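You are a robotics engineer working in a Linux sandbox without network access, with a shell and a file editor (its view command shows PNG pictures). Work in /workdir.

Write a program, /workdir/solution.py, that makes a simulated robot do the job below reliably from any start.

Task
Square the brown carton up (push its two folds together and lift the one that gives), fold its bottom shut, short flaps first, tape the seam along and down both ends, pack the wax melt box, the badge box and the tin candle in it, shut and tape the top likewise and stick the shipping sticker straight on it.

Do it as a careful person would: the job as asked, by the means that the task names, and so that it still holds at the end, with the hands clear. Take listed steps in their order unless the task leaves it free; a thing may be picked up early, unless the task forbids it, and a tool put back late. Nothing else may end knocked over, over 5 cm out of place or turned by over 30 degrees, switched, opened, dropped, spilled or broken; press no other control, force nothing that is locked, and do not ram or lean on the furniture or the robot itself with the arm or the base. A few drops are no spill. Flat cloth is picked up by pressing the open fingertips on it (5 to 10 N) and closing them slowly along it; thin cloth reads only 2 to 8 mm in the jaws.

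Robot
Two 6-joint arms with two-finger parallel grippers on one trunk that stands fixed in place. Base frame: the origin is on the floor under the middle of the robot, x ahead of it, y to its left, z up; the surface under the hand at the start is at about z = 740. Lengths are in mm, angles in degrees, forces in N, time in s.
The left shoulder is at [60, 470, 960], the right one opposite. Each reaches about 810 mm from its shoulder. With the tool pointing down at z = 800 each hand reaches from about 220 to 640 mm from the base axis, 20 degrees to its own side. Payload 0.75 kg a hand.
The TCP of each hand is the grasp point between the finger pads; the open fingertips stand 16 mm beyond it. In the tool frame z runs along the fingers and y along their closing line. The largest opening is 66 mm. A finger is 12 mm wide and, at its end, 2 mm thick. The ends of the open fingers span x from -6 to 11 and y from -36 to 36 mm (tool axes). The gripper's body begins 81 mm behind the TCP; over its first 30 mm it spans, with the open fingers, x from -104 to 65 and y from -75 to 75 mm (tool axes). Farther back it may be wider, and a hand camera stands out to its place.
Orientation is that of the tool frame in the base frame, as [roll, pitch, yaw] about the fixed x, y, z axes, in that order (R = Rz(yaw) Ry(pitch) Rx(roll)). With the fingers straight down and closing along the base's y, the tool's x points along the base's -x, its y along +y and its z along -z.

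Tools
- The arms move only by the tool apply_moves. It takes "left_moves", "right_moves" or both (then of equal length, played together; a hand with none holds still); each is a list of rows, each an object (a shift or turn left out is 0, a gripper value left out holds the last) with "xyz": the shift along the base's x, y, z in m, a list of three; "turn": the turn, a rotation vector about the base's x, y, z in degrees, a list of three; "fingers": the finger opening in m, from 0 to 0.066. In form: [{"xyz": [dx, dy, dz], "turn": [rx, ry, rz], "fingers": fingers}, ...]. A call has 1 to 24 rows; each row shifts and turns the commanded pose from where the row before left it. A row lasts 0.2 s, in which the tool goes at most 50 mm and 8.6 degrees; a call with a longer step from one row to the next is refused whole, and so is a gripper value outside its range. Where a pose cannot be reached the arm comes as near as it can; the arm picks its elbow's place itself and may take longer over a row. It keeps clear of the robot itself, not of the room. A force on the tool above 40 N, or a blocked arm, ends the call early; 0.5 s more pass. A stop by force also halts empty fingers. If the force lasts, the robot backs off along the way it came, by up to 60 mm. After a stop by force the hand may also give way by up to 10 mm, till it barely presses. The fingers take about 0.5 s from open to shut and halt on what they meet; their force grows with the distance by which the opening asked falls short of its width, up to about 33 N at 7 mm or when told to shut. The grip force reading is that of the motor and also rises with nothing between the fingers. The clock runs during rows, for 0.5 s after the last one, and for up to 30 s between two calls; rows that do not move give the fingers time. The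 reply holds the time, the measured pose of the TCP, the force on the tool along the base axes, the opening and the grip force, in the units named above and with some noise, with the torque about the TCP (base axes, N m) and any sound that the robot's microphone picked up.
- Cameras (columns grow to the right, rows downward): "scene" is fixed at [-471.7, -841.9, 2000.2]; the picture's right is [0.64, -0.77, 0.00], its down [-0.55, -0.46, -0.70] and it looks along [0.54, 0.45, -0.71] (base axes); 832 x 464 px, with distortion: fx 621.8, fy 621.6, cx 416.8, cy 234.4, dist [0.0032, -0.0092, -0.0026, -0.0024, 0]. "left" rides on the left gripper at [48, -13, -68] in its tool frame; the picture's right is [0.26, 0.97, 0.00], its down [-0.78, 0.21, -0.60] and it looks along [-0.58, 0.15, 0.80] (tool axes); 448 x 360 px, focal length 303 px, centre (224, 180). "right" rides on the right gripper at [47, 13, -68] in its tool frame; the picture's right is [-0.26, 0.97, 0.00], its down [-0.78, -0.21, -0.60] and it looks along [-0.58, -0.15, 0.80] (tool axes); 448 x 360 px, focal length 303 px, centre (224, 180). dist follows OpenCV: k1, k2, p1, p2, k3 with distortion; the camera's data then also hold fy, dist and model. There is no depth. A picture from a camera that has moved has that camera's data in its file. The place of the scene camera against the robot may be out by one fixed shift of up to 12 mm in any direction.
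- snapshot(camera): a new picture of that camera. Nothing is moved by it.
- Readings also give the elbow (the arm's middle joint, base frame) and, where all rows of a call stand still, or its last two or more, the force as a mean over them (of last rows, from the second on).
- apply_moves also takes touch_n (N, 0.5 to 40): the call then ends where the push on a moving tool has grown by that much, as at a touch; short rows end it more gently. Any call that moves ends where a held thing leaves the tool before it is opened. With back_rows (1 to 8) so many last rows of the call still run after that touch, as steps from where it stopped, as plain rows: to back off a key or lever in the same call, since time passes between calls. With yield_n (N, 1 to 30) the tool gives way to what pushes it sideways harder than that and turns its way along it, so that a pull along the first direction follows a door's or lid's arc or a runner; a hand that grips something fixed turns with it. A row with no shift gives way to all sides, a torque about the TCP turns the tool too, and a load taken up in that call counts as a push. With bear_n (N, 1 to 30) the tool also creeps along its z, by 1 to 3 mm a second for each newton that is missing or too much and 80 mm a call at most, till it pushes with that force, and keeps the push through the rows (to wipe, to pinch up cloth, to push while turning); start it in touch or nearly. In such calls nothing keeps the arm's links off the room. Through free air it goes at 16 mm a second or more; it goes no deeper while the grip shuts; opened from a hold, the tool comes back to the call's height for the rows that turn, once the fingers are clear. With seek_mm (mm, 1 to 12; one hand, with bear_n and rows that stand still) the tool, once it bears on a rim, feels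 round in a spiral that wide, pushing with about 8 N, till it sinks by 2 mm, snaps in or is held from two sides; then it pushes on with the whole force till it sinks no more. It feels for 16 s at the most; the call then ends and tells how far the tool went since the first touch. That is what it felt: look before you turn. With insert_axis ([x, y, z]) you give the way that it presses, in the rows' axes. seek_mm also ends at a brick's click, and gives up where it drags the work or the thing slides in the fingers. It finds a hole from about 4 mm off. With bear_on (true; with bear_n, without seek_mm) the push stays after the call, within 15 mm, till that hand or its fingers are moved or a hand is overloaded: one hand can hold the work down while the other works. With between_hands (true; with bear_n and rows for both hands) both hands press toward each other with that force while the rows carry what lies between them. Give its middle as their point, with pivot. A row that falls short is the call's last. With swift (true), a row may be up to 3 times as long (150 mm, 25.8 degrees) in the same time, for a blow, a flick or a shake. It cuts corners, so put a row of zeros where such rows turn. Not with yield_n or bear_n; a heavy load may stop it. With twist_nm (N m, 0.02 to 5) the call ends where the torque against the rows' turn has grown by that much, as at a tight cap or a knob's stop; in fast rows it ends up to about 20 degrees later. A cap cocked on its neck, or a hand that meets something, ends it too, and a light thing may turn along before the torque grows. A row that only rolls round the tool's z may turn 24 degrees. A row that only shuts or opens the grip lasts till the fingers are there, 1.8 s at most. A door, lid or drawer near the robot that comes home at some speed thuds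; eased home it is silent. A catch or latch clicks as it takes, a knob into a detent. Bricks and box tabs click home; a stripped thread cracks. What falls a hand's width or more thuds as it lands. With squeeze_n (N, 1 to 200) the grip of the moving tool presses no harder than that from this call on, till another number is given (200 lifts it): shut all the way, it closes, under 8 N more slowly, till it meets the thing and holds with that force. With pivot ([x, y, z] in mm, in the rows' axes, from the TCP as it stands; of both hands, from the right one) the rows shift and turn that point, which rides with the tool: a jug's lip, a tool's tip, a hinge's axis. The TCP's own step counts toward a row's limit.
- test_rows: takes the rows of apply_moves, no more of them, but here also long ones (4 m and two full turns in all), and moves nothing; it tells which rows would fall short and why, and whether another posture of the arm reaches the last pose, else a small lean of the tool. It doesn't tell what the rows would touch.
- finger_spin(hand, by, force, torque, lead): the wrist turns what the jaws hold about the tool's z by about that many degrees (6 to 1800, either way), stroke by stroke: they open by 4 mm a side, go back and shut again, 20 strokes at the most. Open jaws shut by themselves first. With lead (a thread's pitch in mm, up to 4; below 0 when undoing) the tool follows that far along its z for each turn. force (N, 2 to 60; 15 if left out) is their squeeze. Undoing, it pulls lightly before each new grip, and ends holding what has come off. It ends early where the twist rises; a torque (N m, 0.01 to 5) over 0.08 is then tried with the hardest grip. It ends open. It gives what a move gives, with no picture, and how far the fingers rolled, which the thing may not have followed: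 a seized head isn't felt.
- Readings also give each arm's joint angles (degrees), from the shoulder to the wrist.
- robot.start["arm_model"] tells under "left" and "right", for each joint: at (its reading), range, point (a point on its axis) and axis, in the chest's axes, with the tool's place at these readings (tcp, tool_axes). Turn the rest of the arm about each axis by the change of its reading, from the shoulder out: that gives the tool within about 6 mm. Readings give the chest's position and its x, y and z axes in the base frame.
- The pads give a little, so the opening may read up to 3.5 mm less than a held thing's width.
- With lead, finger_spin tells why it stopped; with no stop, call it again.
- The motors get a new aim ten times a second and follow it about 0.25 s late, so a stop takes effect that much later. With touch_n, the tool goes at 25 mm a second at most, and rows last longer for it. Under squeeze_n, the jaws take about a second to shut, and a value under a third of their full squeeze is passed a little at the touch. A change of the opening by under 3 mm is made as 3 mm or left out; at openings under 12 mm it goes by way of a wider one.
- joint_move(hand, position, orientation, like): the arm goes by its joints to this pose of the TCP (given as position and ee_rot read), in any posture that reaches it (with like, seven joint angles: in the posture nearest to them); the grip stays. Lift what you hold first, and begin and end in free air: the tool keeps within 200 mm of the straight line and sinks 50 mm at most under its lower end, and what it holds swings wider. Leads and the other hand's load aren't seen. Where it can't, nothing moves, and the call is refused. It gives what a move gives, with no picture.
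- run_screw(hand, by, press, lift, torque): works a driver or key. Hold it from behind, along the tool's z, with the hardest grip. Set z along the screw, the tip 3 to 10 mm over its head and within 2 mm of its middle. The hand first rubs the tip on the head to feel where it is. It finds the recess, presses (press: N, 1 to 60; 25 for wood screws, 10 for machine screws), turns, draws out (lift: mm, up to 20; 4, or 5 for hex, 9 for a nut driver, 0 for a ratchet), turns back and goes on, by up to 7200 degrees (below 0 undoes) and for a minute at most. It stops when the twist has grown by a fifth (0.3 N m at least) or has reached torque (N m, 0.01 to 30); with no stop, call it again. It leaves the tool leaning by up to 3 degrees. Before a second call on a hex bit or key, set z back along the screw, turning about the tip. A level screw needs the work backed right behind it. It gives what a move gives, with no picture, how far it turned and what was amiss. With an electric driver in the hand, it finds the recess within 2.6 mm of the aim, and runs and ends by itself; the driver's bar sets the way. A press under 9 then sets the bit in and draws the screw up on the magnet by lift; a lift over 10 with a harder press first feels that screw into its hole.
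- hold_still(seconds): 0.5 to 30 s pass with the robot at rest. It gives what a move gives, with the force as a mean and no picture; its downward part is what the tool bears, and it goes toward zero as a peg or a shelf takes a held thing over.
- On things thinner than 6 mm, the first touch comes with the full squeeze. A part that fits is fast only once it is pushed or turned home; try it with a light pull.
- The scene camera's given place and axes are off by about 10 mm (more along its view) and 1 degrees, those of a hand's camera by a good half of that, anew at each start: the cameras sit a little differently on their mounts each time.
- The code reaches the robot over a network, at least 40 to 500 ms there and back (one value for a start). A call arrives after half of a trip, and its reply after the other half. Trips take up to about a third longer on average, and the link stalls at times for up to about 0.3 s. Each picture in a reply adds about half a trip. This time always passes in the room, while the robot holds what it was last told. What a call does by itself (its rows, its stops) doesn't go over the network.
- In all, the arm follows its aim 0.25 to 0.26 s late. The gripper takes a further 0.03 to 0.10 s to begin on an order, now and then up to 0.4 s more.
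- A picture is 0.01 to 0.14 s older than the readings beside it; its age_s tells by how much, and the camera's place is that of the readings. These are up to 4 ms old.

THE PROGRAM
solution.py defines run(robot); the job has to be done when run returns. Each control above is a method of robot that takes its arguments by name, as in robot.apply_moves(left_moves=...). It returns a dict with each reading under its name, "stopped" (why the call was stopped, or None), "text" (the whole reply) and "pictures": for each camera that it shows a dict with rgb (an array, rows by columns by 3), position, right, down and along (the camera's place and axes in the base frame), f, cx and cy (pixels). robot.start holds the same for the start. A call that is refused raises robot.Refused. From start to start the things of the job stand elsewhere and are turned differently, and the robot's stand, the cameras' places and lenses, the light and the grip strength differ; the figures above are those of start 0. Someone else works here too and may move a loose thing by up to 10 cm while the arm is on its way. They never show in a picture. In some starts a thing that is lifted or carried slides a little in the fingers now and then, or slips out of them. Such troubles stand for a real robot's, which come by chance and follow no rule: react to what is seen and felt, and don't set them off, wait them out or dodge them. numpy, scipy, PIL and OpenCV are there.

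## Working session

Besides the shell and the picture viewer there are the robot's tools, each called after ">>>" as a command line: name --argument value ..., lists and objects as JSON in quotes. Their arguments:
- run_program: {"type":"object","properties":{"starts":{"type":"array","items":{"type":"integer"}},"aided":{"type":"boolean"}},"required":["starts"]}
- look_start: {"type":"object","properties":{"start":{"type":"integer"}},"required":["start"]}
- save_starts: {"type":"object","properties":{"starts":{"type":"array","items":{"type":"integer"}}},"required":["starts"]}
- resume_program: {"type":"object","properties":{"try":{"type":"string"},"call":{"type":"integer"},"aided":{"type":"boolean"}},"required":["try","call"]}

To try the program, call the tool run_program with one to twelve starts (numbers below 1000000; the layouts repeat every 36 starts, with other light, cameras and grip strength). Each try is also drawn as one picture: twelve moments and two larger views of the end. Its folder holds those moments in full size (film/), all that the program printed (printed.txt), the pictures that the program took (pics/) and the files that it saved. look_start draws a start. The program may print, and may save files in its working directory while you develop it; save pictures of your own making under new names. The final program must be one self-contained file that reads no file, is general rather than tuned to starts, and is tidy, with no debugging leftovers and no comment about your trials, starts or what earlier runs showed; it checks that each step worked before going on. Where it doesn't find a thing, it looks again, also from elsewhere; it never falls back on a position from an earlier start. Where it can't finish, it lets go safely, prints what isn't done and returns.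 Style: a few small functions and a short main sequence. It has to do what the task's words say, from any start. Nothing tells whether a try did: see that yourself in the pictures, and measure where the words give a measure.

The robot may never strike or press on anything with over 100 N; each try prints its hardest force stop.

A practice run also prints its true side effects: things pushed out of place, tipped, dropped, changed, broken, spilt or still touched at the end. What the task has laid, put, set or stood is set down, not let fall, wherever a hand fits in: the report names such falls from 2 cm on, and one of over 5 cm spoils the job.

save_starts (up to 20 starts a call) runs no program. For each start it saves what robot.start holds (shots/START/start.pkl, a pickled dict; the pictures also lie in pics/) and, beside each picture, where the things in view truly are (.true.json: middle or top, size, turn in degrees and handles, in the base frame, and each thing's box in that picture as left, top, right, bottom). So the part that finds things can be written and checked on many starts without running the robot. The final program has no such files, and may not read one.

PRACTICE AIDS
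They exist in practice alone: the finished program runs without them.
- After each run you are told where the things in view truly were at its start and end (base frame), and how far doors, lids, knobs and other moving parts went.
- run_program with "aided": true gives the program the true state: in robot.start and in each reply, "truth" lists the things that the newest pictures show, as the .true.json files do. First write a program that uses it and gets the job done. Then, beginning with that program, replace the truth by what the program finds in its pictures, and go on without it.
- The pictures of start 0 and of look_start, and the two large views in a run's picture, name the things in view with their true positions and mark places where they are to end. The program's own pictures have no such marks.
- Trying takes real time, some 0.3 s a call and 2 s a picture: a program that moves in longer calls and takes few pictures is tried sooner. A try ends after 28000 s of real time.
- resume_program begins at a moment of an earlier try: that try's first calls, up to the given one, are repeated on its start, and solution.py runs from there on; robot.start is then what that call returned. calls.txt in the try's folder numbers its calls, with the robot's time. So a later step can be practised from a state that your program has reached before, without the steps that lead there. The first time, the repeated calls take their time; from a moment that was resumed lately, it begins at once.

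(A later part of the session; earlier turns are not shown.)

```bash
cd /workdir; cat src/p1_geometry.py src/p2_arms.py
```

```text
"""Erects, packs, tapes and labels the brown carton with two arms.

Lengths are in mm, angles in degrees and forces in N, all in the base frame.
"""
import itertools
from typing import NamedTuple

import cv2
import numpy as np
from scipy.ndimage import binary_fill_holes, map_coordinates
from scipy.optimize import least_squares
from scipy.sparse import coo_matrix
from scipy.sparse.csgraph import connected_components
from scipy.spatial import cKDTree
from scipy.spatial.transform import Rotation


class Trouble(Exception):
    """A step could not be done."""


# ---------------------------------------------------------------- geometry

def vec(*values):
    return np.array(values, float)


X, Y, UP = np.eye(3)
ZERO = np.zeros(3)
TABLE = 740.0
norm = np.linalg.norm


def unit(v):
    return np.asarray(v, float) / norm(v)


def sind(angle):
    return np.sin(np.radians(angle))


def cosd(angle):
    return np.cos(np.radians(angle))


def wrap(angle, period=360):
    return (angle + period / 2) % period - period / 2


def heading(angle):
    return vec(cosd(angle), sind(angle), 0)


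def slope(direction, angle):
    return direction * cosd(angle) + UP * sind(angle)


def bearing(v):
    return np.degrees(np.arctan2(v[1], v[0]))


def rotation(vector):
    return cv2.Rodrigues(np.radians(vector))[0]


def rotvec(R):
    return Rotation.from_matrix(R).as_rotvec(degrees=True)


def frame(z, x):
    """The axes with this z whose x is nearest to the given one."""
    z = unit(z)
    x = unit(x - z * (x @ z))
    return np.c_[x, np.cross(z, x), z]


def leaning(towards, angle):
    """The direction of downward fingers whose wrist leans towards one side."""
    return -towards * sind(angle) - UP * cosd(angle)


class Pose(NamedTuple):
    """A place and axes; for a hand, those of the point between its fingertips."""
    p: np.ndarray
    R: np.ndarray
    fingers: float = None
    push: np.ndarray = ZERO

    def moved(self, shift):
        return self._replace(p=self.p + shift)

    def opened(self, fingers):
        return self._replace(fingers=fingers)

    def pushing(self, push):
        return self._replace(push=push)

    def carry(self, local):
        return Pose(self.p + self.R @ local.p, self.R @ local.R)

    def inverse(self):
        return Pose(-self.R.T @ self.p, self.R.T)

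    def towards(self, other, part):
        R = rotation(part * rotvec(other.R @ self.R.T)) @ self.R
        return Pose(self.p + part * (other.p - self.p), R, other.fingers,
                    self.push + part * (other.push - self.push))

    def steps_to(self, other, shift, turn):
        need = max(norm(other.p - self.p) / shift, norm(rotvec(other.R @ self.R.T)) / turn,
                   norm(other.push - self.push) / 3)
        return max(1, int(np.ceil(need - 1e-6)))


def on_table(x, y, angle, height=0):
    return Pose(vec(x, y, TABLE + height), rotation(angle * UP))


def slab(corner, a, b, c):
    return corner + np.array(list(itertools.product((0, 1), repeat=3))) @ np.array([a, b, c])


def block(centre, size):
    return slab(centre - vec(*size) / 2, *np.diag(size))


def drum(centre, radius, height):
    return np.array([centre + radius * heading(a) + z * UP for a in range(0, 360, 18) for z in (-height / 2, height / 2)])


def placed(pose, parts):
    return [pose.p + part @ pose.R.T for part in parts]


def cloud(slabs):
    """Points that fill the slabs."""
    points = []
    for corners in slabs:
        edges = corners[[4, 2, 1]] - corners[0]
        blends = np.meshgrid(*[np.linspace(0, 1, int(norm(edge) / 9) + 2) for edge in edges])
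        points.append(corners[0] + np.reshape(blends, (3, -1)).T @ edges)
    return np.vstack(points)


def gap(obstacles, slabs):
    """How near the slabs come to the obstacles (a tree of points), up to 40 mm."""
    return min(obstacles.query(cloud(slabs), distance_upper_bound=40)[0].min(), 40)


def choose(options, score, enough):
    """The first option that scores enough, or else the best."""
    scored = []
    for option in options:
        scored.append((score(option), option))
        if scored[-1][0] >= enough:
            break
    return max(scored, key=lambda pair: pair[0])[1]

# ---------------------------------------------------------------- arms

LIMITS = vec([-175, 175], [-104, 70], [2, 178], [-175, 175], [-105, 126], [-175, 175])
STIFFNESS = vec(72, 380, 300, 30, 115, 30)  # of the joints, N m per radian
UPPER_ARM, FOREARM, HAND, TIP = vec(60, 0, 300), 300, 216, 16
OPEN = 66
HAND_PARTS = [slab(vec(-8, 33 * side, 0), 16 * X, 3 * side * Y, vec(0, 24 * side, -68)) for side in (1, -1)] + [
    block(vec(0, 0, -112), (36, 150, 30)), block(vec(-82, 0, -122), (44, 42, 36)),
    block(vec(56, 0, -90), (18, 30, 16)), block(vec(0, 0, -170), (50, 60, 90))]
ROBOT_FRONT = block(vec(160, 0, 790), (20, 1200, 90))


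class Arm:
    """One arm's kinematics, with its calibration and its joints' sag, play and give."""

    def __init__(self, name, side, home):
        self.name, self.side, self.home = name, side, home
        self.shoulder = vec(60, 470 * side, 960)
        self.offsets, self.shift = np.zeros(6), ZERO
        self.mount = self.finger_mask = None
        self.drop_load()

    def drop_load(self):
        self.tool, self.weight, self.centre = ZERO, 0, ZERO

    def forward(self, q):
        R = rotation(-self.side * q[0] * UP) @ rotation(q[1] * Y)
        p = self.shoulder + R @ UPPER_ARM
        R = R @ rotation(q[2] * Y)
        p = p + FOREARM * R[:, 2]
        R = R @ rotation(-self.side * q[3] * UP) @ rotation(q[4] * Y) @ rotation(-self.side * q[5] * UP)
        return Pose(p + HAND * R[:, 2], R)

    def inverse(self, pose):
        """The joint angles of both wrist postures, or none beyond reach."""
        wrist = pose.p - HAND * pose.R[:, 2] - self.shoulder
        upper, kink = norm(UPPER_ARM), np.arctan2(UPPER_ARM[0], UPPER_ARM[2])
        cosine = (wrist @ wrist - upper ** 2 - FOREARM ** 2) / (2 * upper * FOREARM)
        if abs(cosine) > 1:
            return []
        bend = np.arccos(cosine)
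        lift = (np.arctan2(norm(wrist[:2]), wrist[2])
                - np.arctan2(FOREARM * np.sin(bend), upper + FOREARM * cosine))
        swing, lift, bend = bearing(wrist), np.degrees(lift - kink), np.degrees(bend + kink)
        M = (rotation(swing * UP) @ rotation((lift + bend) * Y)).T @ pose.R
        first, last = bearing(M[:, 2]), bearing(M[2] * [-1, 1, 1])
        tilt = np.degrees(np.arccos(np.clip(M[2, 2], -1, 1)))
        signs = vec(-self.side, 1, 1, -self.side, 1, -self.side)
        return [wrap(signs * vec(swing, lift, bend, first + flip, sign * tilt, last + flip))
                for flip, sign in ((0, 1), (180, -1))]

    def true(self, q):
        return self.forward(q + self.offsets).moved(self.shift)

    def postures(self, pose):
        return [q - self.offsets for q in self.inverse(pose.moved(-self.shift))]

    def nearest(self, options, q):
        if not options:
            raise Trouble(f"a place is out of the {self.name} arm's reach")
        return min((q + wrap(option - q) for option in options), key=lambda option: abs(option - q).sum())

    def follow(self, path, q):
        """The ease of a path (how far the joints stay from their ends and from straight), and its last joint angles."""
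        ease = np.inf
        for a, b in zip(path[:1] + path, path):
            count = a.steps_to(b, 50, 12)
            for k in range(1, count + 1):
                options = self.postures(a.towards(b, k / count))
                if not options:
                    return -999, q
                q = self.nearest(options, q)
                ease = min(ease, (q - LIMITS[:, 0]).min(), (LIMITS[:, 1] - q).min(), abs(q[4]) - 8, q[2] - 25)
        return ease, q

    def way_home(self, pose, q):
        """The ease of the way home, the joint angles there, and the pose there: turned as it is, or pointing down."""
        down = Rotation.align_vectors([-UP], [pose.R[:, 2]])[0].as_matrix() @ pose.R
        ends = (Pose(self.home, R, OPEN) for R in (pose.R, down))
        return choose(((*self.follow([pose, end], q), end) for end in ends), lambda way: way[0], 12)

    def best_posture(self, path):
        """The ease of the path, from home and back there, and the joint angles to begin it with."""
        options = [(-999, None)]
        for q in self.postures(path[0]):
            ease, last = self.follow(path, q)
            if ease >= 0:
                there, q, _ = self.way_home(path[0], q)
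                ease = min(ease, there, self.way_home(path[-1], last)[0])
            options.append((ease, q))
        return max(options, key=lambda option: option[0])

    def easiest(self, paths):
        return choose(paths, lambda path: self.best_posture(path)[0], 10)

    def sag_and_play(self, q):
        pose = self.forward(q)
        reach = norm((pose.p - 116 * pose.R[:, 2] - self.shoulder)[:2]) / 1000
        return vec(0, 2.4 * reach, .4, 0, 0, 0), vec(.12, .33 + 1.05 * reach, .3, .2, .25, .12)

    def give(self, q, pose):
        """How far the joints give under the pose's push and the load's weight."""
        force = pose.push + self.weight * UP
        if not force.any():
            return 0
        torque = np.cross(pose.R @ self.tool, pose.push) + np.cross(pose.R @ self.centre, self.weight * UP)
        here = self.forward(q)
        nudged = [self.forward(q + .01 * joint) for joint in np.eye(6)]
        work = vec(*[force @ (n.p - here.p) + torque @ np.radians(rotvec(n.R @ here.R.T)) for n in nudged])
        return np.degrees(work / 1000 / np.radians(.01) / STIFFNESS)

    def read(self, reply):
        R = Rotation.from_euler("xyz", reply[self.name + "_ee_rot"], degrees=True).as_matrix()
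        tips = Pose(reply[self.name + "_position"] + TIP * R[:, 2], R)
        rough = np.delete(reply[self.name + "_joint angles"], 2)
        self.q = self.nearest(self.inverse(tips), rough) if rough[2] > 25 and abs(rough[4]) > 8 else rough
        self.pose = self.true(self.q)
        self.force = vec(*reply[self.name + "_contact_force"])
        self.torque = vec(*reply[self.name + "_ft_torque"])
        self.opening = reply[self.name + "_opening"]

    def settle(self, sent=None):
        """Takes the present pose as the goal, after a stop or a move by the joints."""
        self.goal, self.wanted, self.turned_at = self.pose, self.q, self.q
        self.way, self.travel, self.bias = np.zeros((3, 6))
        self.sent = sent or self.forward(self.q)

    def command(self, pose):
        """What must be sent for the hand to come to rest at the pose, with its push."""
        q = self.wanted = self.nearest(self.postures(pose), self.wanted)
        change = q - self.turned_at
        moves = abs(change) > .1
        self.travel = np.where(moves, self.travel * (np.sign(change) == self.way) + abs(change), self.travel)
        self.way = np.where(moves, np.sign(change), self.way)
        self.turned_at = np.where(moves, q, self.turned_at)
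        sag, play = self.sag_and_play(q)
        return self.forward(q - sag - self.bias + play * self.way + self.give(q, pose))

    def rows_to(self, target, count, fingers):
        tcp = [pose.p - TIP * pose.R[:, 2] for pose in (self.sent, target)]
        row = {"xyz": list((tcp[1] - tcp[0]) / count / 1000), "turn": list(rotvec(target.R @ self.sent.R.T) / count)}
        if fingers is not None:
            row["fingers"] = fingers / 1000
        self.sent = target
        return [row] * count

    def learn(self):
        """Corrects for what is left of the error after a move through free air."""
        error = self.q - self.wanted
        if abs(error).max() < 1.5:
            self.bias = np.clip(self.bias + .7 * error * (self.travel > .8), -.8, .8)

    @property
    def lag(self):
        return self.goal.p - self.pose.p


class Rig:
    """The robot: moves its arms along paths of poses and takes pictures."""

    def __init__(self, robot):
        self.robot, self.heard = robot, ""
        self.left = Arm("left", 1, vec(340, 220, 1030))
        self.right = Arm("right", -1, vec(360, -400, 1030))
        self.arms = (self.left, self.right)
        self.scene_error, self.table_tones = np.zeros(6), {}
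        self.take(robot.start)
        for arm in self.arms:
            arm.settle()
            picture = robot.start["pictures"][arm.name]
            arm.given_mount = arm.mount = arm.forward(arm.q).inverse().carry(camera_pose(picture))

    def take(self, reply):
        for arm in self.arms:
            arm.read(reply)
        self.heard += " ".join(line for line in reply["text"].split("\n") if line.startswith("heard"))

    def move(self, paths, step=40, turn=7, free=False, **options):
        """Plays equally long paths for one or both arms; it is trouble if they end early."""
        rows = {arm: [] for arm in paths}
        for poses in zip(*paths.values()):
            count = max(arm.goal.steps_to(pose, step, turn) for arm, pose in zip(paths, poses))
            for k in range(1, count + 1):
                targets = [arm.command(arm.goal.towards(pose, k / count)) for arm, pose in zip(paths, poses)]
                split = max(arm.sent.steps_to(target, 46, 8.3) for arm, target in zip(paths, targets))
                for arm, pose, target in zip(paths, poses, targets):
                    rows[arm] += arm.rows_to(target, split, pose.fingers)
            for arm, pose in zip(paths, poses):
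                arm.goal = pose.opened(None)
        for first in range(0, max(map(len, rows.values())), 24):
            batch = {arm.name + "_moves": rows[arm][first:first + 24] for arm in rows}
            reply = self.robot.apply_moves(**batch, **options)
            self.take(reply)
            stop = reply["stopped"] or ("out of reach" if "out of reach" in reply["text"] else None)
            if stop:
                for arm in self.arms if "measured one" in reply["text"] else paths:
                    arm.settle()
                raise Trouble(f"a move was stopped: {stop}")
        if free:
            for arm in paths:
                arm.learn()

    def go(self, arm, *path, **options):
        self.move({arm: path}, **options)

    def grip(self, arm, fingers, **options):
        self.go(arm, *[arm.goal.opened(fingers)] * 5, **options)

    def take_hold(self, arm, width, squeeze=200):
        self.grip(arm, 0, squeeze_n=squeeze)
        self.check_hold(arm, width)

    def check_hold(self, arm, width):
        if not width - 5 < arm.opening < width + 4:
            raise Trouble(f"the {arm.name} hand has no proper hold")

    def wait(self, seconds):
        self.take(self.robot.hold_still(seconds=seconds))

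    def jump(self, arm, q):
        """Goes by the joints, which is safe only high above the table; if need be with the wrist raised."""
        raised = [np.r_[0, -20, 100, arm.q[3:] + part * (q - arm.q)[3:]] for part in (0, .33, .67, 1)]
        for stops in ([q], raised + [q]):
            try:
                for stop in stops:
                    sent = arm.forward(stop - arm.sag_and_play(stop)[0])
                    angles = Rotation.from_matrix(sent.R).as_euler("xyz", degrees=True)
                    self.take(self.robot.joint_move(hand=arm.name, position=list(sent.p - TIP * sent.R[:, 2]),
                                                    orientation=list(angles), like=list(np.insert(stop, 2, 0))))
                    arm.settle(sent)
                return
            except self.robot.Refused:
                continue
        raise Trouble(f"the {arm.name} arm finds no way to its next posture")

    def enter(self, paths):
        """Takes the hands to the first poses of their paths, in postures that can follow them."""
        for arm, path in paths.items():
            ease, q = arm.best_posture(path)
            if ease < 0:
                raise Trouble(f"the {arm.name} arm cannot follow its path")
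            self.jump(arm, q)
        self.move({arm: path[:1] for arm, path in paths.items()}, free=True)

    def leave(self, *arms):
        self.move({arm: [arm.way_home(arm.goal, arm.q)[2]] * 3 for arm in arms})

    def withdraw(self):
        """Lets go and backs both hands off from wherever they are."""
        for arm in self.arms:
            arm.drop_load()
            back = arm.pose.moved(-40 * arm.pose.R[:, 2])
            ways = [[arm.pose.opened(min(arm.opening + 14, OPEN))] * 4, [back], [back.moved(70 * UP)]]
            for way in ways * int(norm(arm.pose.p - arm.home) > 150) + [[arm.way_home(arm.pose, arm.q)[2]] * 3]:
                try:
                    self.go(arm, *way, step=25)
                except Trouble:
                    arm.settle()

    def touch_table(self, arms):
        """Lowers the hands until each stalls under a growing force; gives their heights then."""
        seen, heights = {arm: [] for arm in arms}, {}
        for _ in range(25):
            self.move({arm: [arm.goal.moved(-UP)] for arm in arms if arm not in heights})
            for arm in set(arms) - set(heights):
                seen[arm].append((arm.pose.p[2], arm.force[2]))
                z, force = np.transpose(seen[arm])
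                rise = force[-1] - np.median(force[:-2]) if len(z) > 2 else 0
                if rise > 14 or rise > 5.5 and z[-3] - z[-1] < .6:
                    heights[arm] = z[-1]
            if len(heights) == len(arms):
                return heights
        raise Trouble("the table is not where it should be")

    def view(self, arm=None):
        """A new picture from that arm's camera, or else from the scene camera."""
        name = arm.name if arm else "scene"
        return View(self, arm, self.robot.snapshot(camera=name)["pictures"][name])
```

```bash
cd /workdir; cat src/p3_vision.py src/p4_things.py
```

```text
# ---------------------------------------------------------------- cameras

def camera_pose(picture):
    return Pose(vec(*picture["position"]), frame(vec(*picture["along"]), vec(*picture["right"])))


def nudge(pose, error):
    return pose.carry(Pose(error[:3], rotation(error[3:])))


class View:
    """A picture with the calibrated place of its camera."""

    def __init__(self, rig, arm, picture):
        self.rig, self.arm, self.q = rig, arm, arm.q if arm else None
        self.rgb, self.given = picture["rgb"], camera_pose(picture)
        self.focal = vec(picture["f"], picture.get("fy", picture["f"]))
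        self.middle = vec(picture["cx"], picture["cy"]) - .5
        self.distortion = vec(*picture.get("dist", [0] * 5))
        self.layers = None
        self.place()

    def place(self):
        arm = self.arm
        self.camera = arm.true(self.q).carry(arm.mount) if arm else nudge(self.given, self.rig.scene_error)

    def project(self, points):
        local = (points - self.camera.p) @ self.camera.R
        x, y = np.moveaxis(local[..., :2] / np.maximum(local[..., 2:], 1), -1, 0)
        k1, k2, p1, p2, k3 = self.distortion
        r = np.minimum(x * x + y * y, 1.5)
        bent = [x * k + 2 * p1 * x * y + p2 * (r + 2 * x * x), y * k + 2 * p2 * x * y + p1 * (r + 2 * y * y)]
        return self.middle + self.focal * np.stack(bent, -1)

    def local_rays(self, pixels):
        flat = cv2.undistortPoints(((pixels - self.middle) / self.focal).reshape(-1, 1, 2), np.eye(3), self.distortion)
        rays = np.c_[flat[:, 0], np.ones(len(flat))]
        return rays / norm(rays, axis=1)[:, None]


def features(view):
    grey = cv2.cvtColor(view.rgb, cv2.COLOR_RGB2GRAY)
    bright = cv2.blur(grey, (15, 15)) > .45 * np.percentile(grey, 85)
    finder = cv2.SIFT_create(1200, contrastThreshold=.02, enable_precise_upscale=True)
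    keys, codes = finder.detectAndCompute(grey, np.uint8(bright))
    return np.array([key.pt for key in keys]).reshape(-1, 2), codes


def track_features(views):
    """Spots seen in three or more views: for each sighting its view, its spot and its ray."""
    found = [features(view) for view in views]
    first = np.cumsum([0] + [len(pixels) for pixels, _ in found])
    links = []
    for (i, (a, codes_a)), (j, (b, codes_b)) in itertools.combinations(enumerate(found), 2):
        if min(len(a), len(b)) < 12:
            continue
        pairs = np.array([(m.queryIdx, m.trainIdx) for m, n in cv2.BFMatcher().knnMatch(codes_a, codes_b, 2)
                          if m.distance < .75 * n.distance and norm(a[m.queryIdx] - b[m.trainIdx]) > 3])
        if len(pairs) >= 12:
            agree = cv2.findHomography(a[pairs[:, 0]], b[pairs[:, 1]], cv2.RANSAC, 2)[1].ravel() > 0
            if agree.sum() >= 12:
                links += list(pairs[agree] + first[[i, j]])
    if not links:
        raise Trouble("no printed surface in view to calibrate the cameras on")
    graph = coo_matrix((np.ones(len(links)), np.array(links).T), shape=(first[-1], first[-1]))
    spot = connected_components(graph, directed=False)[1]
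    seen_in = np.repeat(np.arange(len(views)), np.diff(first))
    rays = np.vstack([view.local_rays(pixels) for view, (pixels, _) in zip(views, found) if len(pixels)])
    keep = np.bincount(spot)[spot] >= 3
    return seen_in[keep], np.unique(spot[keep], return_inverse=True)[1], rays[keep]


def triangulate(origins, rays, spot, weights):
    across = (np.eye(3) - rays[:, :, None] * rays[:, None]) * weights[:, None, None]
    left, right = np.zeros((spot.max() + 1, 3, 3)), np.zeros((spot.max() + 1, 3, 1))
    np.add.at(left, spot, across)
    np.add.at(right, spot, across @ origins[:, :, None])
    return np.linalg.solve(left + 1e-9 * np.eye(3), right)[..., 0]


ARM_DOUBT = vec(1, .4, .4, 3, 2, 2, 8, 8, 8, 4, 4, 4, .5, .5, .5)  # joints, shoulder, camera mount
SCENE_DOUBT = vec(12, 12, 20, 1, 1, 1)


def calibrate(rig, views):
    """Finds the joint offsets and camera mounts that make all views agree; gives the spots seen."""
    seen_in, spot, local = track_features(views)
    doubt = np.r_[ARM_DOUBT, ARM_DOUBT, SCENE_DOUBT]
    weights = np.ones(len(spot))

    def misses(errors):
        for arm, error in zip(rig.arms, errors[:30].reshape(2, 15)):
            arm.offsets, arm.shift, arm.mount = error[:6], error[6:9], nudge(arm.given_mount, error[9:])
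        rig.scene_error = errors[30:]
        for view in views:
            view.place()
        origins = np.array([view.camera.p for view in views])[seen_in]
        axes = np.array([view.camera.R for view in views])[seen_in]
        spots = triangulate(origins, np.einsum("nij,nj->ni", axes, local), spot, weights)
        sight = np.einsum("nji,nj->ni", axes, spots[spot] - origins)
        return 300 * (sight / norm(sight, axis=1)[:, None] - local)[:, :2], spots

    def cost(errors):
        pixels = misses(errors)[0] * np.sqrt(weights)[:, None]
        at_work = [arm.true(q).p - arm.forward(q).p for arm in rig.arms for q in [vec(45, 25, 90, 0, 65, 45)]]
        return np.r_[pixels.ravel(), errors / doubt, np.ravel(at_work) / 2]

    errors = np.zeros(len(doubt))
    for tolerance in (6, 3, 1.5, 1, .7, .7, None):
        errors = least_squares(cost, errors, x_scale=doubt, max_nfev=4).x
        pixels, spots = misses(errors)
        if tolerance:
            weights = 1 / (1 + (norm(pixels, axis=1) / tolerance) ** 2) ** 2
    return spots[np.bincount(spot, weights) > 2]


# ---------------------------------------------------------------- finding things

COLOURS = {  # log(red / green) and log(green / blue), against those of the table
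    "table": (0, 0), "white": (-.05, -.12), "wall": (-.2, -.08), "card": (.17, .23), "tape": (.38, .6),
    "red": (.95, .06), "yellow": (.18, .85), "pink": (.55, -.3), "rose": (.25, -.2), "teal": (-.55, -.14)}
TABLE_GRID = np.stack(np.meshgrid(np.arange(170., 700, 4), np.arange(-850., 460, 4), [TABLE], indexing="ij"), -1)[:, :, 0]


def tones(view):
    """For each pixel its two colour ratios and its brightness."""
    r, g, b = np.moveaxis(np.log(cv2.GaussianBlur(view.rgb.astype("f4"), (0, 0), .6) + 4), -1, 0)
    return np.dstack([r - g, g - b, np.maximum(np.maximum(r, g), b)])


def sample(image, pixels, outside=0):
    return map_coordinates(image, [pixels[..., 1], pixels[..., 0]], order=1, cval=outside)


def table_tone(views):
    seen = np.vstack([np.stack([sample(layer, view.project(TABLE_GRID[::4, ::4])).ravel()
                                for layer in np.moveaxis(tones(view), -1, 0)], -1) for view in views])
    seen = seen[(seen[:, 2] > 0) & (abs(seen[:, 0] - .04) < .12) & (abs(seen[:, 1] - .11) < .12)]
    return np.median(seen[seen[:, 2] > np.percentile(seen[:, 2], 90) - .25], axis=0)


def paint(view):
    """How far each pixel belongs to each colour; 'dark' is the robot, or the feeder."""
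    if view.layers is None:
        tone = tones(view) - view.rig.table_tones[view.arm]
        far = np.stack([norm(tone[..., :2] - colour, axis=-1) for colour in COLOURS.values()])
        share = np.exp((far.min(0) - far) / .06).astype("f4")
        view.layers = dict(zip(COLOURS, share / share.sum(0)))
        grey = view.layers["table"] + view.layers["white"] + view.layers["wall"]
        dark = np.clip((-.5 - .7 * (1 - grey) - tone[..., 2]) / .35, 0, 1).astype("f4")
        view.layers = {name: layer * (1 - dark) for name, layer in view.layers.items()}
        view.layers.update(dark=dark, light=tone[..., 2])
    return view.layers


def masks(view, colours):
    """Where the colours show, with the print on them filled in, and where the robot hides the view."""
    layers = paint(view)
    shown = sum(layers[name] for name in colours)
    hidden = np.float32(cv2.blur(layers["dark"], (3, 3)) > .45)
    if colours == ("dark",):
        return shown, 0 * hidden
    if colours == ("white",):
        shown = np.clip((shown + layers["wall"] - .25) / .35, 0, 1)
        return np.maximum(shown, binary_fill_holes(shown > .5)), view.arm.finger_mask if view.arm else hidden
    print_on_it = binary_fill_holes(shown > .5) & (layers["dark"] + layers["card"] < .5) * (colours[0] != "card")
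    return np.maximum(shown, print_on_it), hidden


def outline(view, parts):
    """Marks along the parts' outer contour (as blends of two corners, with normals), and the area inside it."""
    height, width = view.rgb.shape[:2]
    inside, marks, first = np.zeros((height, width), np.uint8), [], 0
    for part in parts:
        corners = view.project(part)
        hull = cv2.convexHull(corners.astype("f4"), returnPoints=False)[:, 0]
        cv2.fillConvexPoly(inside, np.int32(np.clip(corners[hull], -3000, 3000) * 16), 1, shift=4)
        for a, b in zip(hull, np.roll(hull, -1)):
            edge = corners[b] - corners[a]
            count = int(min(norm(edge) / 5 + .7, 60))
            marks += [(first + a, first + b, (k + .5) / count, *unit([edge[1], -edge[0]])) for k in range(count)]
        first += len(part)
    marks = np.reshape(marks, (-1, 5))
    beyond = mark_pixels(view, parts, marks) + 2.5 * marks[:, 3:]
    return marks[sample(inside, beyond, 1) == 0], inside


def mark_pixels(view, parts, marks):
    corners, blend = np.vstack(parts), marks[:, 2:3]
    return view.project(corners[marks[:, 0].astype(int)] * (1 - blend) + corners[marks[:, 1].astype(int)] * blend)


def find_edges(view, parts, shown, hidden, reach):
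    """Searches across the contour for the colour's edge: the marks that found it, where, and how many could."""
    marks, inside = outline(view, parts)
    start, normals = mark_pixels(view, parts, marks), marks[:, 3:]
    reach = max(2, round(reach * view.focal[0] / norm(parts[0].mean(0) - view.camera.p)))
    steps = np.arange(-reach - 2, reach + 2.1, .5)
    line = start[:, None] + steps[:, None] * normals[:, None]
    value, blocked = sample(shown, line), sample(hidden, line, 1) > .3
    blocked = blocked[:, :-8] | blocked[:, 4:-4] | blocked[:, 8:]
    drop = (value[:, :-8] - value[:, 8:] + value[:, 2:-6] - value[:, 6:-2]) * ~blocked
    best = np.argmax(drop * (1 - .3 * abs(steps[4:-4]) / reach), axis=1)
    near = drop ** 2 * (drop > 0) * (abs(np.arange(drop.shape[1]) - best[:, None]) <= 3)
    edge = start + normals * (near @ steps[4:-4] / (near.sum(1) + 1e-9))[:, None]
    found = drop[np.arange(len(drop)), best] > .8
    area = (inside > 0) & (hidden < .3)
    return marks[found], edge[found], ((~blocked[:, 2 * reach]).sum(), found.sum(), area.sum(), shown[area].sum())


def fit(shape, guess, doubt, views, colours, reaches=(20, 12, 7, 4, 2.5)):
    """The numbers that lay shape(numbers) on the colours' outline in all views, and how well it lies (0 to 1)."""
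    layers = [masks(view, colours) for view in views]
    guess, doubt, errors = vec(*guess), vec(*doubt), np.zeros(len(guess))

    def misses(errors):
        parts = shape(guess + errors * doubt)
        off = [((mark_pixels(view, parts, marks) - edges) * marks[:, 3:]).sum(1)
               for view, (marks, edges, _) in zip(views, found)]
        return np.concatenate(off + [errors])

    for reach in reaches:
        parts = shape(guess + errors * doubt)
        found = [find_edges(view, parts, *pair, reach) for view, pair in zip(views, layers)]
        errors = least_squares(misses, errors, loss="cauchy", f_scale=max(.7, reach / 5), max_nfev=8).x
    could, did, area, filled = np.sum([counts for _, _, counts in found], axis=0)
    return guess + errors * doubt, did / (could + 10) * np.sqrt(filled / (area + 1))


def best_fit(shape, guesses, doubt, views, colours):
    rough = [fit(shape, guess, doubt, views, colours, (30, 20, 12, 5)) for guess in guesses]
    return fit(shape, max(rough, key=lambda result: result[1])[0], doubt, views, colours, (7, 4, 2.5))


def spot(views, colours, height, size):
    """The place over the table where most views show the colours; a sticker must also have dark around it."""
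    def score(colours):
        votes, counts = 0, .5
        for view in views:
            shown, hidden = masks(view, colours)
            pixels = view.project(TABLE_GRID + height * UP)
            open_view = sample(hidden, pixels, 1) < .3
            votes, counts = votes + open_view * sample(shown, pixels), counts + open_view
        return cv2.GaussianBlur(np.float32(votes / counts) ** 2, (0, 0), size / 12, borderType=cv2.BORDER_CONSTANT)

    total = score(colours) * (score(("dark",)) if colours == ("white",) else 1)
    return TABLE_GRID[np.unravel_index(np.argmax(total), total.shape)]


class Thing:
    """A rigid thing on the table, with the parts that show its colours and those that take up room."""

    def __init__(self, name, colours, size, period=180, parts=None, solids=None):
        self.name, self.colours, self.size, self.period = name, colours, vec(*size), period
        self.solids = solids or [block(ZERO, size)]
        self.parts = parts or self.solids
        self.pose = None

    def lying(self, x, y, angle):
        return on_table(x, y, angle, self.size[2] / 2)

    def locate(self, views):
        """Fits the thing where it was last seen and, if that is doubtful, anywhere; tells whether it was found."""
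        def fit_from(guesses):
            return best_fit(lambda n: placed(self.lying(*n), self.parts), guesses, (30, 30, 30), views, self.colours)

        found = fit_from([(*self.pose.p[:2], bearing(self.pose.R[:, 0]))]) if self.pose else (None, 0)
        if found[1] < .6:
            centre = spot(views, self.colours, self.size[2] / 2 + self.parts[0][:, 2].max() - 5, self.size[1])
            angles = np.arange(self.period // 30) * 30 - self.period / 2
            guesses = [(*(centre - rotation(a * UP) @ self.parts[0].mean(0))[:2], a) for a in angles]
            found = max(found, fit_from(guesses), key=lambda result: result[1])
        if found[1] > .35:
            self.pose = self.lying(*found[0])
        return found[1] > .35


BOARD = 3.5
HALF_LENGTH, HALF_WIDTH = 106.75, 76.75  # from the carton's middle to its flaps' hinges
LONG_HINGE, SHORT_HINGE, FLAP = 51, 47, 75


class Carton(NamedTuple):
    """The carton's state. Its flap angles are those of the upper end, counted inwards from upright."""
    x: float
    y: float
    angle: float
    skew: float = 90
    right: float = 0
    far: float = 0
    left: float = 0
    near: float = 0
    stance: str = "lying"  # then "inverted", then "upright"

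    @property
    def u(self):
        """Along the seam, towards the 'far' short flap."""
        return heading(self.angle)

    @property
    def w(self):
        """Across the seam, towards the 'left' long flap."""
        return heading(self.angle + 90)

    @property
    def pose(self):
        lying = self.stance == "lying"
        height = {"lying": 75 * sind(self.skew) + BOARD, "inverted": LONG_HINGE + FLAP,
                  "upright": LONG_HINGE + BOARD / 2}[self.stance]
        return Pose(vec(self.x, self.y, TABLE + height), rotation(self.angle * UP) @ rotation(90 * lying * X))

    def at(self, along, across, height):
        """A point given from the middle of the shut top, or of the table under the lying carton."""
        level = TABLE if self.stance == "lying" else self.pose.p[2] + LONG_HINGE + BOARD / 2
        return vec(self.x, self.y, level + height) + along * self.u + across * self.w

    def parts(self):
        slant = 75 * heading(self.skew)
        corners = [-105 * X - slant, 105 * X - slant, 105 * X + slant, -105 * X + slant]
        parts = []
        for k, upper in enumerate((self.right, self.far, self.left, self.near)):
            a, side = corners[k], corners[(k + 1) % 4] - corners[k]
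            along, hinge = unit(side), (LONG_HINGE, SHORT_HINGE)[k % 2]
            out = np.cross(along, UP)
            parts.append(slab(a - hinge * UP, side, 2 * hinge * UP, BOARD * out))
            for end, fold in ((UP, upper), (-UP, 90 * (self.stance == "upright"))):
                face = out * cosd(fold) + end * sind(fold)
                root = a + 3 * along + hinge * end + BOARD / 2 * (out - face)
                parts.append(slab(root, side - 6 * along, FLAP * (end * cosd(fold) - out * sind(fold)), BOARD * face))
        return placed(self.pose, parts)

    def put(self, place):
        return self._replace(x=place[0], y=place[1], angle=place[2])

    def squared(self, skew=88):
        """The lying carton with its floor where it is and another skew."""
        x, y, _ = self.at(75 * (cosd(skew) - cosd(self.skew)), 0, 0)
        return self._replace(x=x, y=y, skew=skew)

    def is_at(self, place, distance=10, turn=5):
        return np.hypot(self.x - place[0], self.y - place[1]) < distance and abs(wrap(self.angle - place[2])) < turn


def fit_carton(views, guesses):
    """The state that lies best on the pictures, starting from each guess, and how well it lies."""
    def refine(carton, reaches):
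        free = [carton.stance != "lying" and not (k % 2 and fold > 60) for k, fold in enumerate(carton[4:8])]
        doubt = (25, 25, 15, 2 if carton.skew < 8 else 15, *np.where(free, 20, .01))
        numbers, quality = fit(lambda n: Carton(*n, carton.stance).parts(), carton[:8], doubt, views,
                               ("card", "tape"), reaches)
        return Carton(*numbers, carton.stance), quality

    fits = [refine(refine(guess, (30, 20, 12))[0], (7, 4, 2.5)) for guess in guesses]
    return max(fits, key=lambda result: result[1] + .04 * (result is fits[0]))


def find_flat_carton(views):
    """Its outline gives its place; the slots between the upper layer's flaps tell which fold is which."""
    x, y, _ = spot(views, ("card",), 5, 250)
    carton, quality = fit_carton(views, [Carton(x, y, angle, 2) for angle in range(-180, 0, 30)])

    def slot_light(candidate):
        across = np.r_[-115:-55:6, 60:120:6]
        lines = np.array([[candidate.at(along, b, 9) for b in across] for along in range(-36, -23)])
        return sum((lambda light: light.min() - np.median(light))(sample(paint(view)["light"], view.project(lines)).mean(1))
                   for view in views)

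    return min(carton, carton._replace(angle=wrap(carton.angle + 180)), key=slot_light), quality
```

```bash
cd /workdir; cat src/p5_job.py src/p6_goods.py src/p8_tape.py src/p9_main.py
```

```text
# ---------------------------------------------------------------- looking

def look(rig, arm, eye, target, rolls=range(0, 360, 20)):
    """Aims the arm's camera from eye at target, with the nearest of the rolls; gives its picture, if it can."""
    level = frame(target - eye, np.cross(target - eye, UP))
    cameras = [Pose(eye, level @ rotation(roll * UP) @ rotation(-6 * X)) for roll in rolls]
    poses = [camera.carry(arm.mount.inverse()) for camera in cameras]
    options = [q for pose in poses for q in arm.postures(pose) if arm.follow([pose], q)[0] > 8]
    if not options:
        return []
    rig.jump(arm, min(options, key=lambda q: abs(q - arm.q).max()))
    return [rig.view(arm)]


def look_over_table(rig, x=340):
    views = []
    for arm, y in zip(rig.arms[:1] * 2 + rig.arms[1:] * 2, (30, 280, -220, -520)):
        views += look(rig, arm, vec(x, y, 1130), vec(420, y, TABLE))
    return views + [rig.view()]


def survey(rig):
    """Calibrates the arms and cameras on the leaflet's print; gives pictures of the whole table."""
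    views = []
    for arm in rig.arms:
        views += look(rig, arm, vec(300, 420 * arm.side - 100, 1150), vec(700, -150, 850), [0])
    views.append(rig.view())
    leaflet = np.median(calibrate(rig, views), axis=0)
    for arm in rig.arms:
        for back, aside, height, roll in ((380, 60, 1100, 0), (400, 130, 1200, 90), (330, 200, 1060, 180),
                                          (380, 100, 1030, 270), (300, 260, 1130, 45), (420, 220, 1090, -70)):
            eye = vec(max(leaflet[0] - back, 280), np.clip(leaflet[1], -200, 0) + aside * arm.side, height)
            views += look(rig, arm, eye, leaflet, [roll - 20, roll, roll + 20])
        views += look(rig, arm, arm.home + 100 * UP, vec(400, -100, TABLE))
    table = look_over_table(rig)
    calibrate(rig, views + table)
    for arm in (None, *rig.arms):
        own = [view for view in views + table if view.arm is arm]
        rig.table_tones[arm] = table_tone(own)
        if arm:
            arm.finger_mask = np.float32(cv2.blur(np.min([paint(view)["dark"] for view in own], axis=0), (7, 7)) > .15)
    return table + [view for view in views if view.arm and view.camera.R[2, 2] < -.6]


class Job:
    """The robot and what it knows of the things on the table."""

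    def __init__(self, robot):
        self.rig = Rig(robot)
        self.goods = (Thing("wax melt box", ("yellow",), (100, 52, 32)),
                      Thing("badge box", ("pink", "rose"), (75, 50, 28)),
                      Thing("tin candle", ("teal",), (54, 54, 36), 45, [drum(15 * UP, 27, 6)]))
        self.gun = Thing("tape gun", ("red", "pink", "rose", "tape"), (306, 125, 58), 360,
                         [drum(vec(33, 9, 2), 52.7, 49), block(vec(-91, -17, 2), (128, 19, 27))])
        sticker = block(vec(-26, 0, 37.5), (114, 76, .2))
        self.feeder = Thing("sticker", ("white",), (118, 120, 75), 180, [sticker], [sticker, block(ZERO, (118, 120, 75))])
        self.packed, self.carton, self.guesses, self.views, self.gun_place = [], None, [], [], None

    def obstacles(self, but):
        """What a hand must keep clear of when it takes one of the goods."""
        things = [thing for thing in (self.feeder, *self.goods) if thing is not but and thing not in self.packed]
        solids = [solid for thing in things for solid in placed(thing.pose, thing.solids)]
        return cKDTree(cloud(solids + self.carton.parts() + [ROBOT_FRONT]))

    def clear_place(self, places, sweep):
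        """The first of the places where what sweep(place) takes up keeps clear of the label feeder."""
        feeder = cKDTree(cloud(placed(self.feeder.pose, self.feeder.solids)))
        return choose(places, lambda place: gap(feeder, sweep(place)), 14)

    def find(self, thing):
        """Looks for a thing where it was last seen, then all over the table."""
        rig, place = self.rig, thing.pose and thing.pose.p
        if thing.pose:
            arm = rig.left if place[1] > -100 else rig.right
            eye = place + (arm.home - place) * min(1, 130 / norm((arm.home - place)[:2]))
            if thing.locate(look(rig, arm, vec(min(eye[0], 430), eye[1], 1110), place) + [rig.view()]):
                return
        if not any(thing.locate(look_over_table(rig, x)) for x in (340, 270, 400)):
            raise Trouble(f"the {thing.name} is nowhere to be seen")

    def expect(self, *outcomes):
        """Tells what the carton will be like if the coming moves work."""
        self.guesses = [*outcomes, self.carton]

    def see_carton(self):
        """The carton as it is now; it is looked at again if the hands have been at it."""
        rig = self.rig
        for eye_x in (340, 260, 420) if self.guesses else ():
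            target = self.guesses[0].pose.p
            self.views = [view for arm in rig.arms for view in look(rig, arm, vec(eye_x, arm.home[1] + 40 * arm.side, 1130), target)]
            self.views.append(rig.view())
            carton, quality = fit_carton(self.views, self.guesses)
            if quality < .6:
                x, y, _ = spot(self.views, ("card",), carton.pose.p[2] - TABLE, 150)
                shifted = [guess.put((x, y, guess.angle + turn)) for guess in self.guesses for turn in (0, -40, 40, 90)]
                carton, quality = fit_carton(self.views, shifted)
            if quality >= .6:
                self.carton, self.guesses = carton, []
                break
        if self.guesses:
            raise Trouble("the carton is not in a state that is recognised")
        return self.carton

    def approach(self, paths, outcome):
        """Takes the hands to the start of their paths and makes sure that the carton has stayed meanwhile."""
        self.expect()
        self.rig.enter(paths)
        carton, quality = fit_carton([self.rig.view(arm) for arm in (None, *paths)], [self.carton])
        if quality < .4 or not carton.is_at(self.carton[:3], 14, 7):
            raise Trouble("the carton has been moved")
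        self.expect(outcome)

    def repeat(self, step, *args, tries=4):
        """Runs a step, which looks first and tells if all is as it should be already, until it does tell so."""
        trouble = "it did not work"
        for _ in range(tries + 1):
            try:
                if step(self, *args):
                    return
            except Trouble as error:
                trouble = error
                self.rig.withdraw()
        raise Trouble(trouble)


def find_everything(job):
    views = survey(job.rig)
    for thing in (*job.goods, job.gun, job.feeder):
        if not thing.locate(views):
            job.find(thing)
    job.gun_place = job.gun.pose
    for x in (270, 400, None):
        job.carton, quality = find_flat_carton(views)
        if quality > .6:
            return
        views = x and look_over_table(job.rig, x)
    raise Trouble("the carton is nowhere to be seen")


# ---------------------------------------------------------------- the goods

PACKING = {  # its place along the seam and above the floor, the hand's lean, and the grip's offset to the leaning side
    "wax melt box": (46, 0, 22, 20), "badge box": (-48, 0, 8, -28), "tin candle": (3, 32, 15, 0)}
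PARKING = [(x, y) for y in range(185, 400, 35) for x in range(265, 520 if y > 310 else 450, 35)]
HANDING_OVER = [(x, y) for y in (0, 50, -50) for x in (310, 370, 260)]


def carrying_path(good, start, turn, lean, offset, way):
    """From above the good to above the end of the way, whose x axes point to the side that the hand leans to."""
    grasp = Pose((offset - 10 * sind(lean)) * X + (12 - good.size[2] / 2) * UP, frame(leaning(X, lean), X))
    pick = start.carry(Pose(ZERO, rotation(turn * UP))).carry(grasp)
    way = [pose.carry(grasp) for pose in way]
    over = pick.moved(max(100, way[0].p[2] - pick.p[2] - 20) * UP)
    return [pick.moved(100 * UP).opened(OPEN), pick, over, *way]


def packing_paths(good, start, carton):
    along, height, lean, offset = PACKING[good.name]
    end = on_table(*carton.at(along, 0, 0)[:2], carton.angle + 180, 2 * BOARD + height + good.size[2] / 2)
    inside = end.moved(-12 * (along > 20) * carton.u)
    over = inside.moved((185 - height) * UP)
    way = [over.moved(170 * Y), over, inside.moved(30 * UP), end.moved(12 * UP), end.moved(-1.5 * UP)]
    return [carrying_path(good, start, turn, lean, offset, way) for turn in range(0, 360, good.period)]


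def leeway(arm, path, obstacles):
    """The lesser of the hand's room at the pick and the arm's ease along the path."""
    room = gap(obstacles, placed(path[1], HAND_PARTS))
    return min(room, arm.best_posture(path)[0]) if room > 4 else room - 50


def carry(job, arm, good, path):
    rig, before = job.rig, good.pose
    rig.enter({arm: path})
    if not good.locate([rig.view(arm), rig.view()]):
        raise Trouble(f"the {good.name} has been moved")
    shift, turn = good.pose.p - before.p, norm(rotvec(good.pose.R @ before.R.T))
    if norm(shift) > 12 or turn > 7 and good.period > 90:
        raise Trouble(f"the {good.name} has been moved")
    rig.go(arm, path[1].moved(shift + 40 * UP), free=True)
    rig.go(arm, path[1].moved(shift), step=15)
    rig.take_hold(arm, good.size[1], squeeze=12)
    rig.go(arm, *path[2:-2], step=25, free=True)
    rig.check_hold(arm, good.size[1])
    rig.go(arm, *path[-2:], step=6)
    rig.grip(arm, good.size[1] + 10)
    rig.go(arm, *path[-2:2:-1], step=25)
    rig.leave(arm)


def park(job, good):
    """Puts it out of the carton's way, where the left hand can take it later; the right hand may pass it on."""
    job.find(good)
    left, right = job.rig.arms
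    obstacles = job.obstacles(but=good)
    carton = Carton(*PACKING_PLACES[0], stance="upright")

    def readiness(pose):
        return max(leeway(left, path, obstacles) for path in packing_paths(good, pose, carton))

    if good.pose.p[1] > 160 and readiness(good.pose) >= 7:
        return True
    options = []
    for arm, places in ((left, PARKING), (right, HANDING_OVER)):
        ends = [good.lying(x, y, side) for x, y in sorted(places, key=lambda xy: norm(good.pose.p[:2] - xy))
                for side in (180, 135 * arm.side, 90 * arm.side)]
        roomy = (end for end in ends if gap(obstacles, placed(end, good.solids)) > 25)
        ends = list(itertools.islice((end for end in roomy if arm is right or readiness(end) >= 10), 4))
        options += [(arm, end, carrying_path(good, good.pose, turn, lean, 0,
                                             [end.moved(height * UP) for height in (100, 12, -1.5)]))
                    for lean in (0, 15, 30, 45) for end in ends for turn in range(0, 360, good.period)]
    arm, end, path = choose(options, lambda option: min(leeway(option[0], option[2], obstacles),
                                                        gap(obstacles, placed(option[2][-1], HAND_PARTS))), 8)
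    carry(job, arm, good, path)
    good.pose = end


def pack(job, good):
    left = job.rig.left
    carton = job.see_carton()
    job.find(good)
    obstacles = job.obstacles(but=good)
    carry(job, left, good, choose(packing_paths(good, good.pose, carton), lambda path: leeway(left, path, obstacles), 12))
    job.packed.append(good)
    job.expect()
    return True


# ---------------------------------------------------------------- the tape gun

GUN_PARKING = on_table(420, -650, 5, 29)
GUN_GRASP = Pose(vec(-43.5, -17, -19), frame(-UP, -X))


def grasp_gun(job, way):
    """Takes the lying gun by its handle, in a posture that can follow the way."""
    rig, arm, gun, before = job.rig, job.rig.right, job.gun, job.gun.pose
    rig.enter({arm: [before.carry(GUN_GRASP).moved(130 * UP).opened(OPEN), *way]})
    if not gun.locate([rig.view(arm), rig.view()]) or before.steps_to(gun.pose, 12, 6) > 1:
        raise Trouble("the tape gun has been moved")
    grasp = gun.pose.carry(GUN_GRASP).opened(50)
    rig.go(arm, grasp.moved(50 * UP), free=True)
    rig.go(arm, grasp, step=15)
    rig.take_hold(arm, 20)


def slide_gun(job, place):
    rig, arm = job.rig, job.rig.right
    job.find(job.gun)
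    if job.gun.pose.steps_to(place, 25, 12) == 1:
        return True
    way = [job.gun.pose.carry(GUN_GRASP).moved(3 * UP), place.carry(GUN_GRASP).moved(3 * UP), place.carry(GUN_GRASP)]
    grasp_gun(job, way)
    rig.go(arm, *way, step=15, turn=4)
    rig.grip(arm, 50)
    rig.go(arm, way[-1].moved(110 * UP))
    rig.leave(arm)
    job.gun.pose = place


# ---------------------------------------------------------------- the job

def clear_the_bench(job):
    job.repeat(slide_gun, GUN_PARKING)
    for good in sorted(job.goods, key=lambda good: norm(good.pose.p - job.rig.left.shoulder)):
        job.repeat(park, good)


def erect(job):
    job.repeat(square_up)


def stand(job):
    job.repeat(stand_on_end)


def short_flaps(job):
    job.repeat(fold_short_flaps)


def long_flaps(job):
    job.repeat(drag, SEALING_PLACES)
    job.repeat(fold_long_flaps)


STEPS = [find_everything, clear_the_bench, erect, stand, short_flaps, long_flaps]
```

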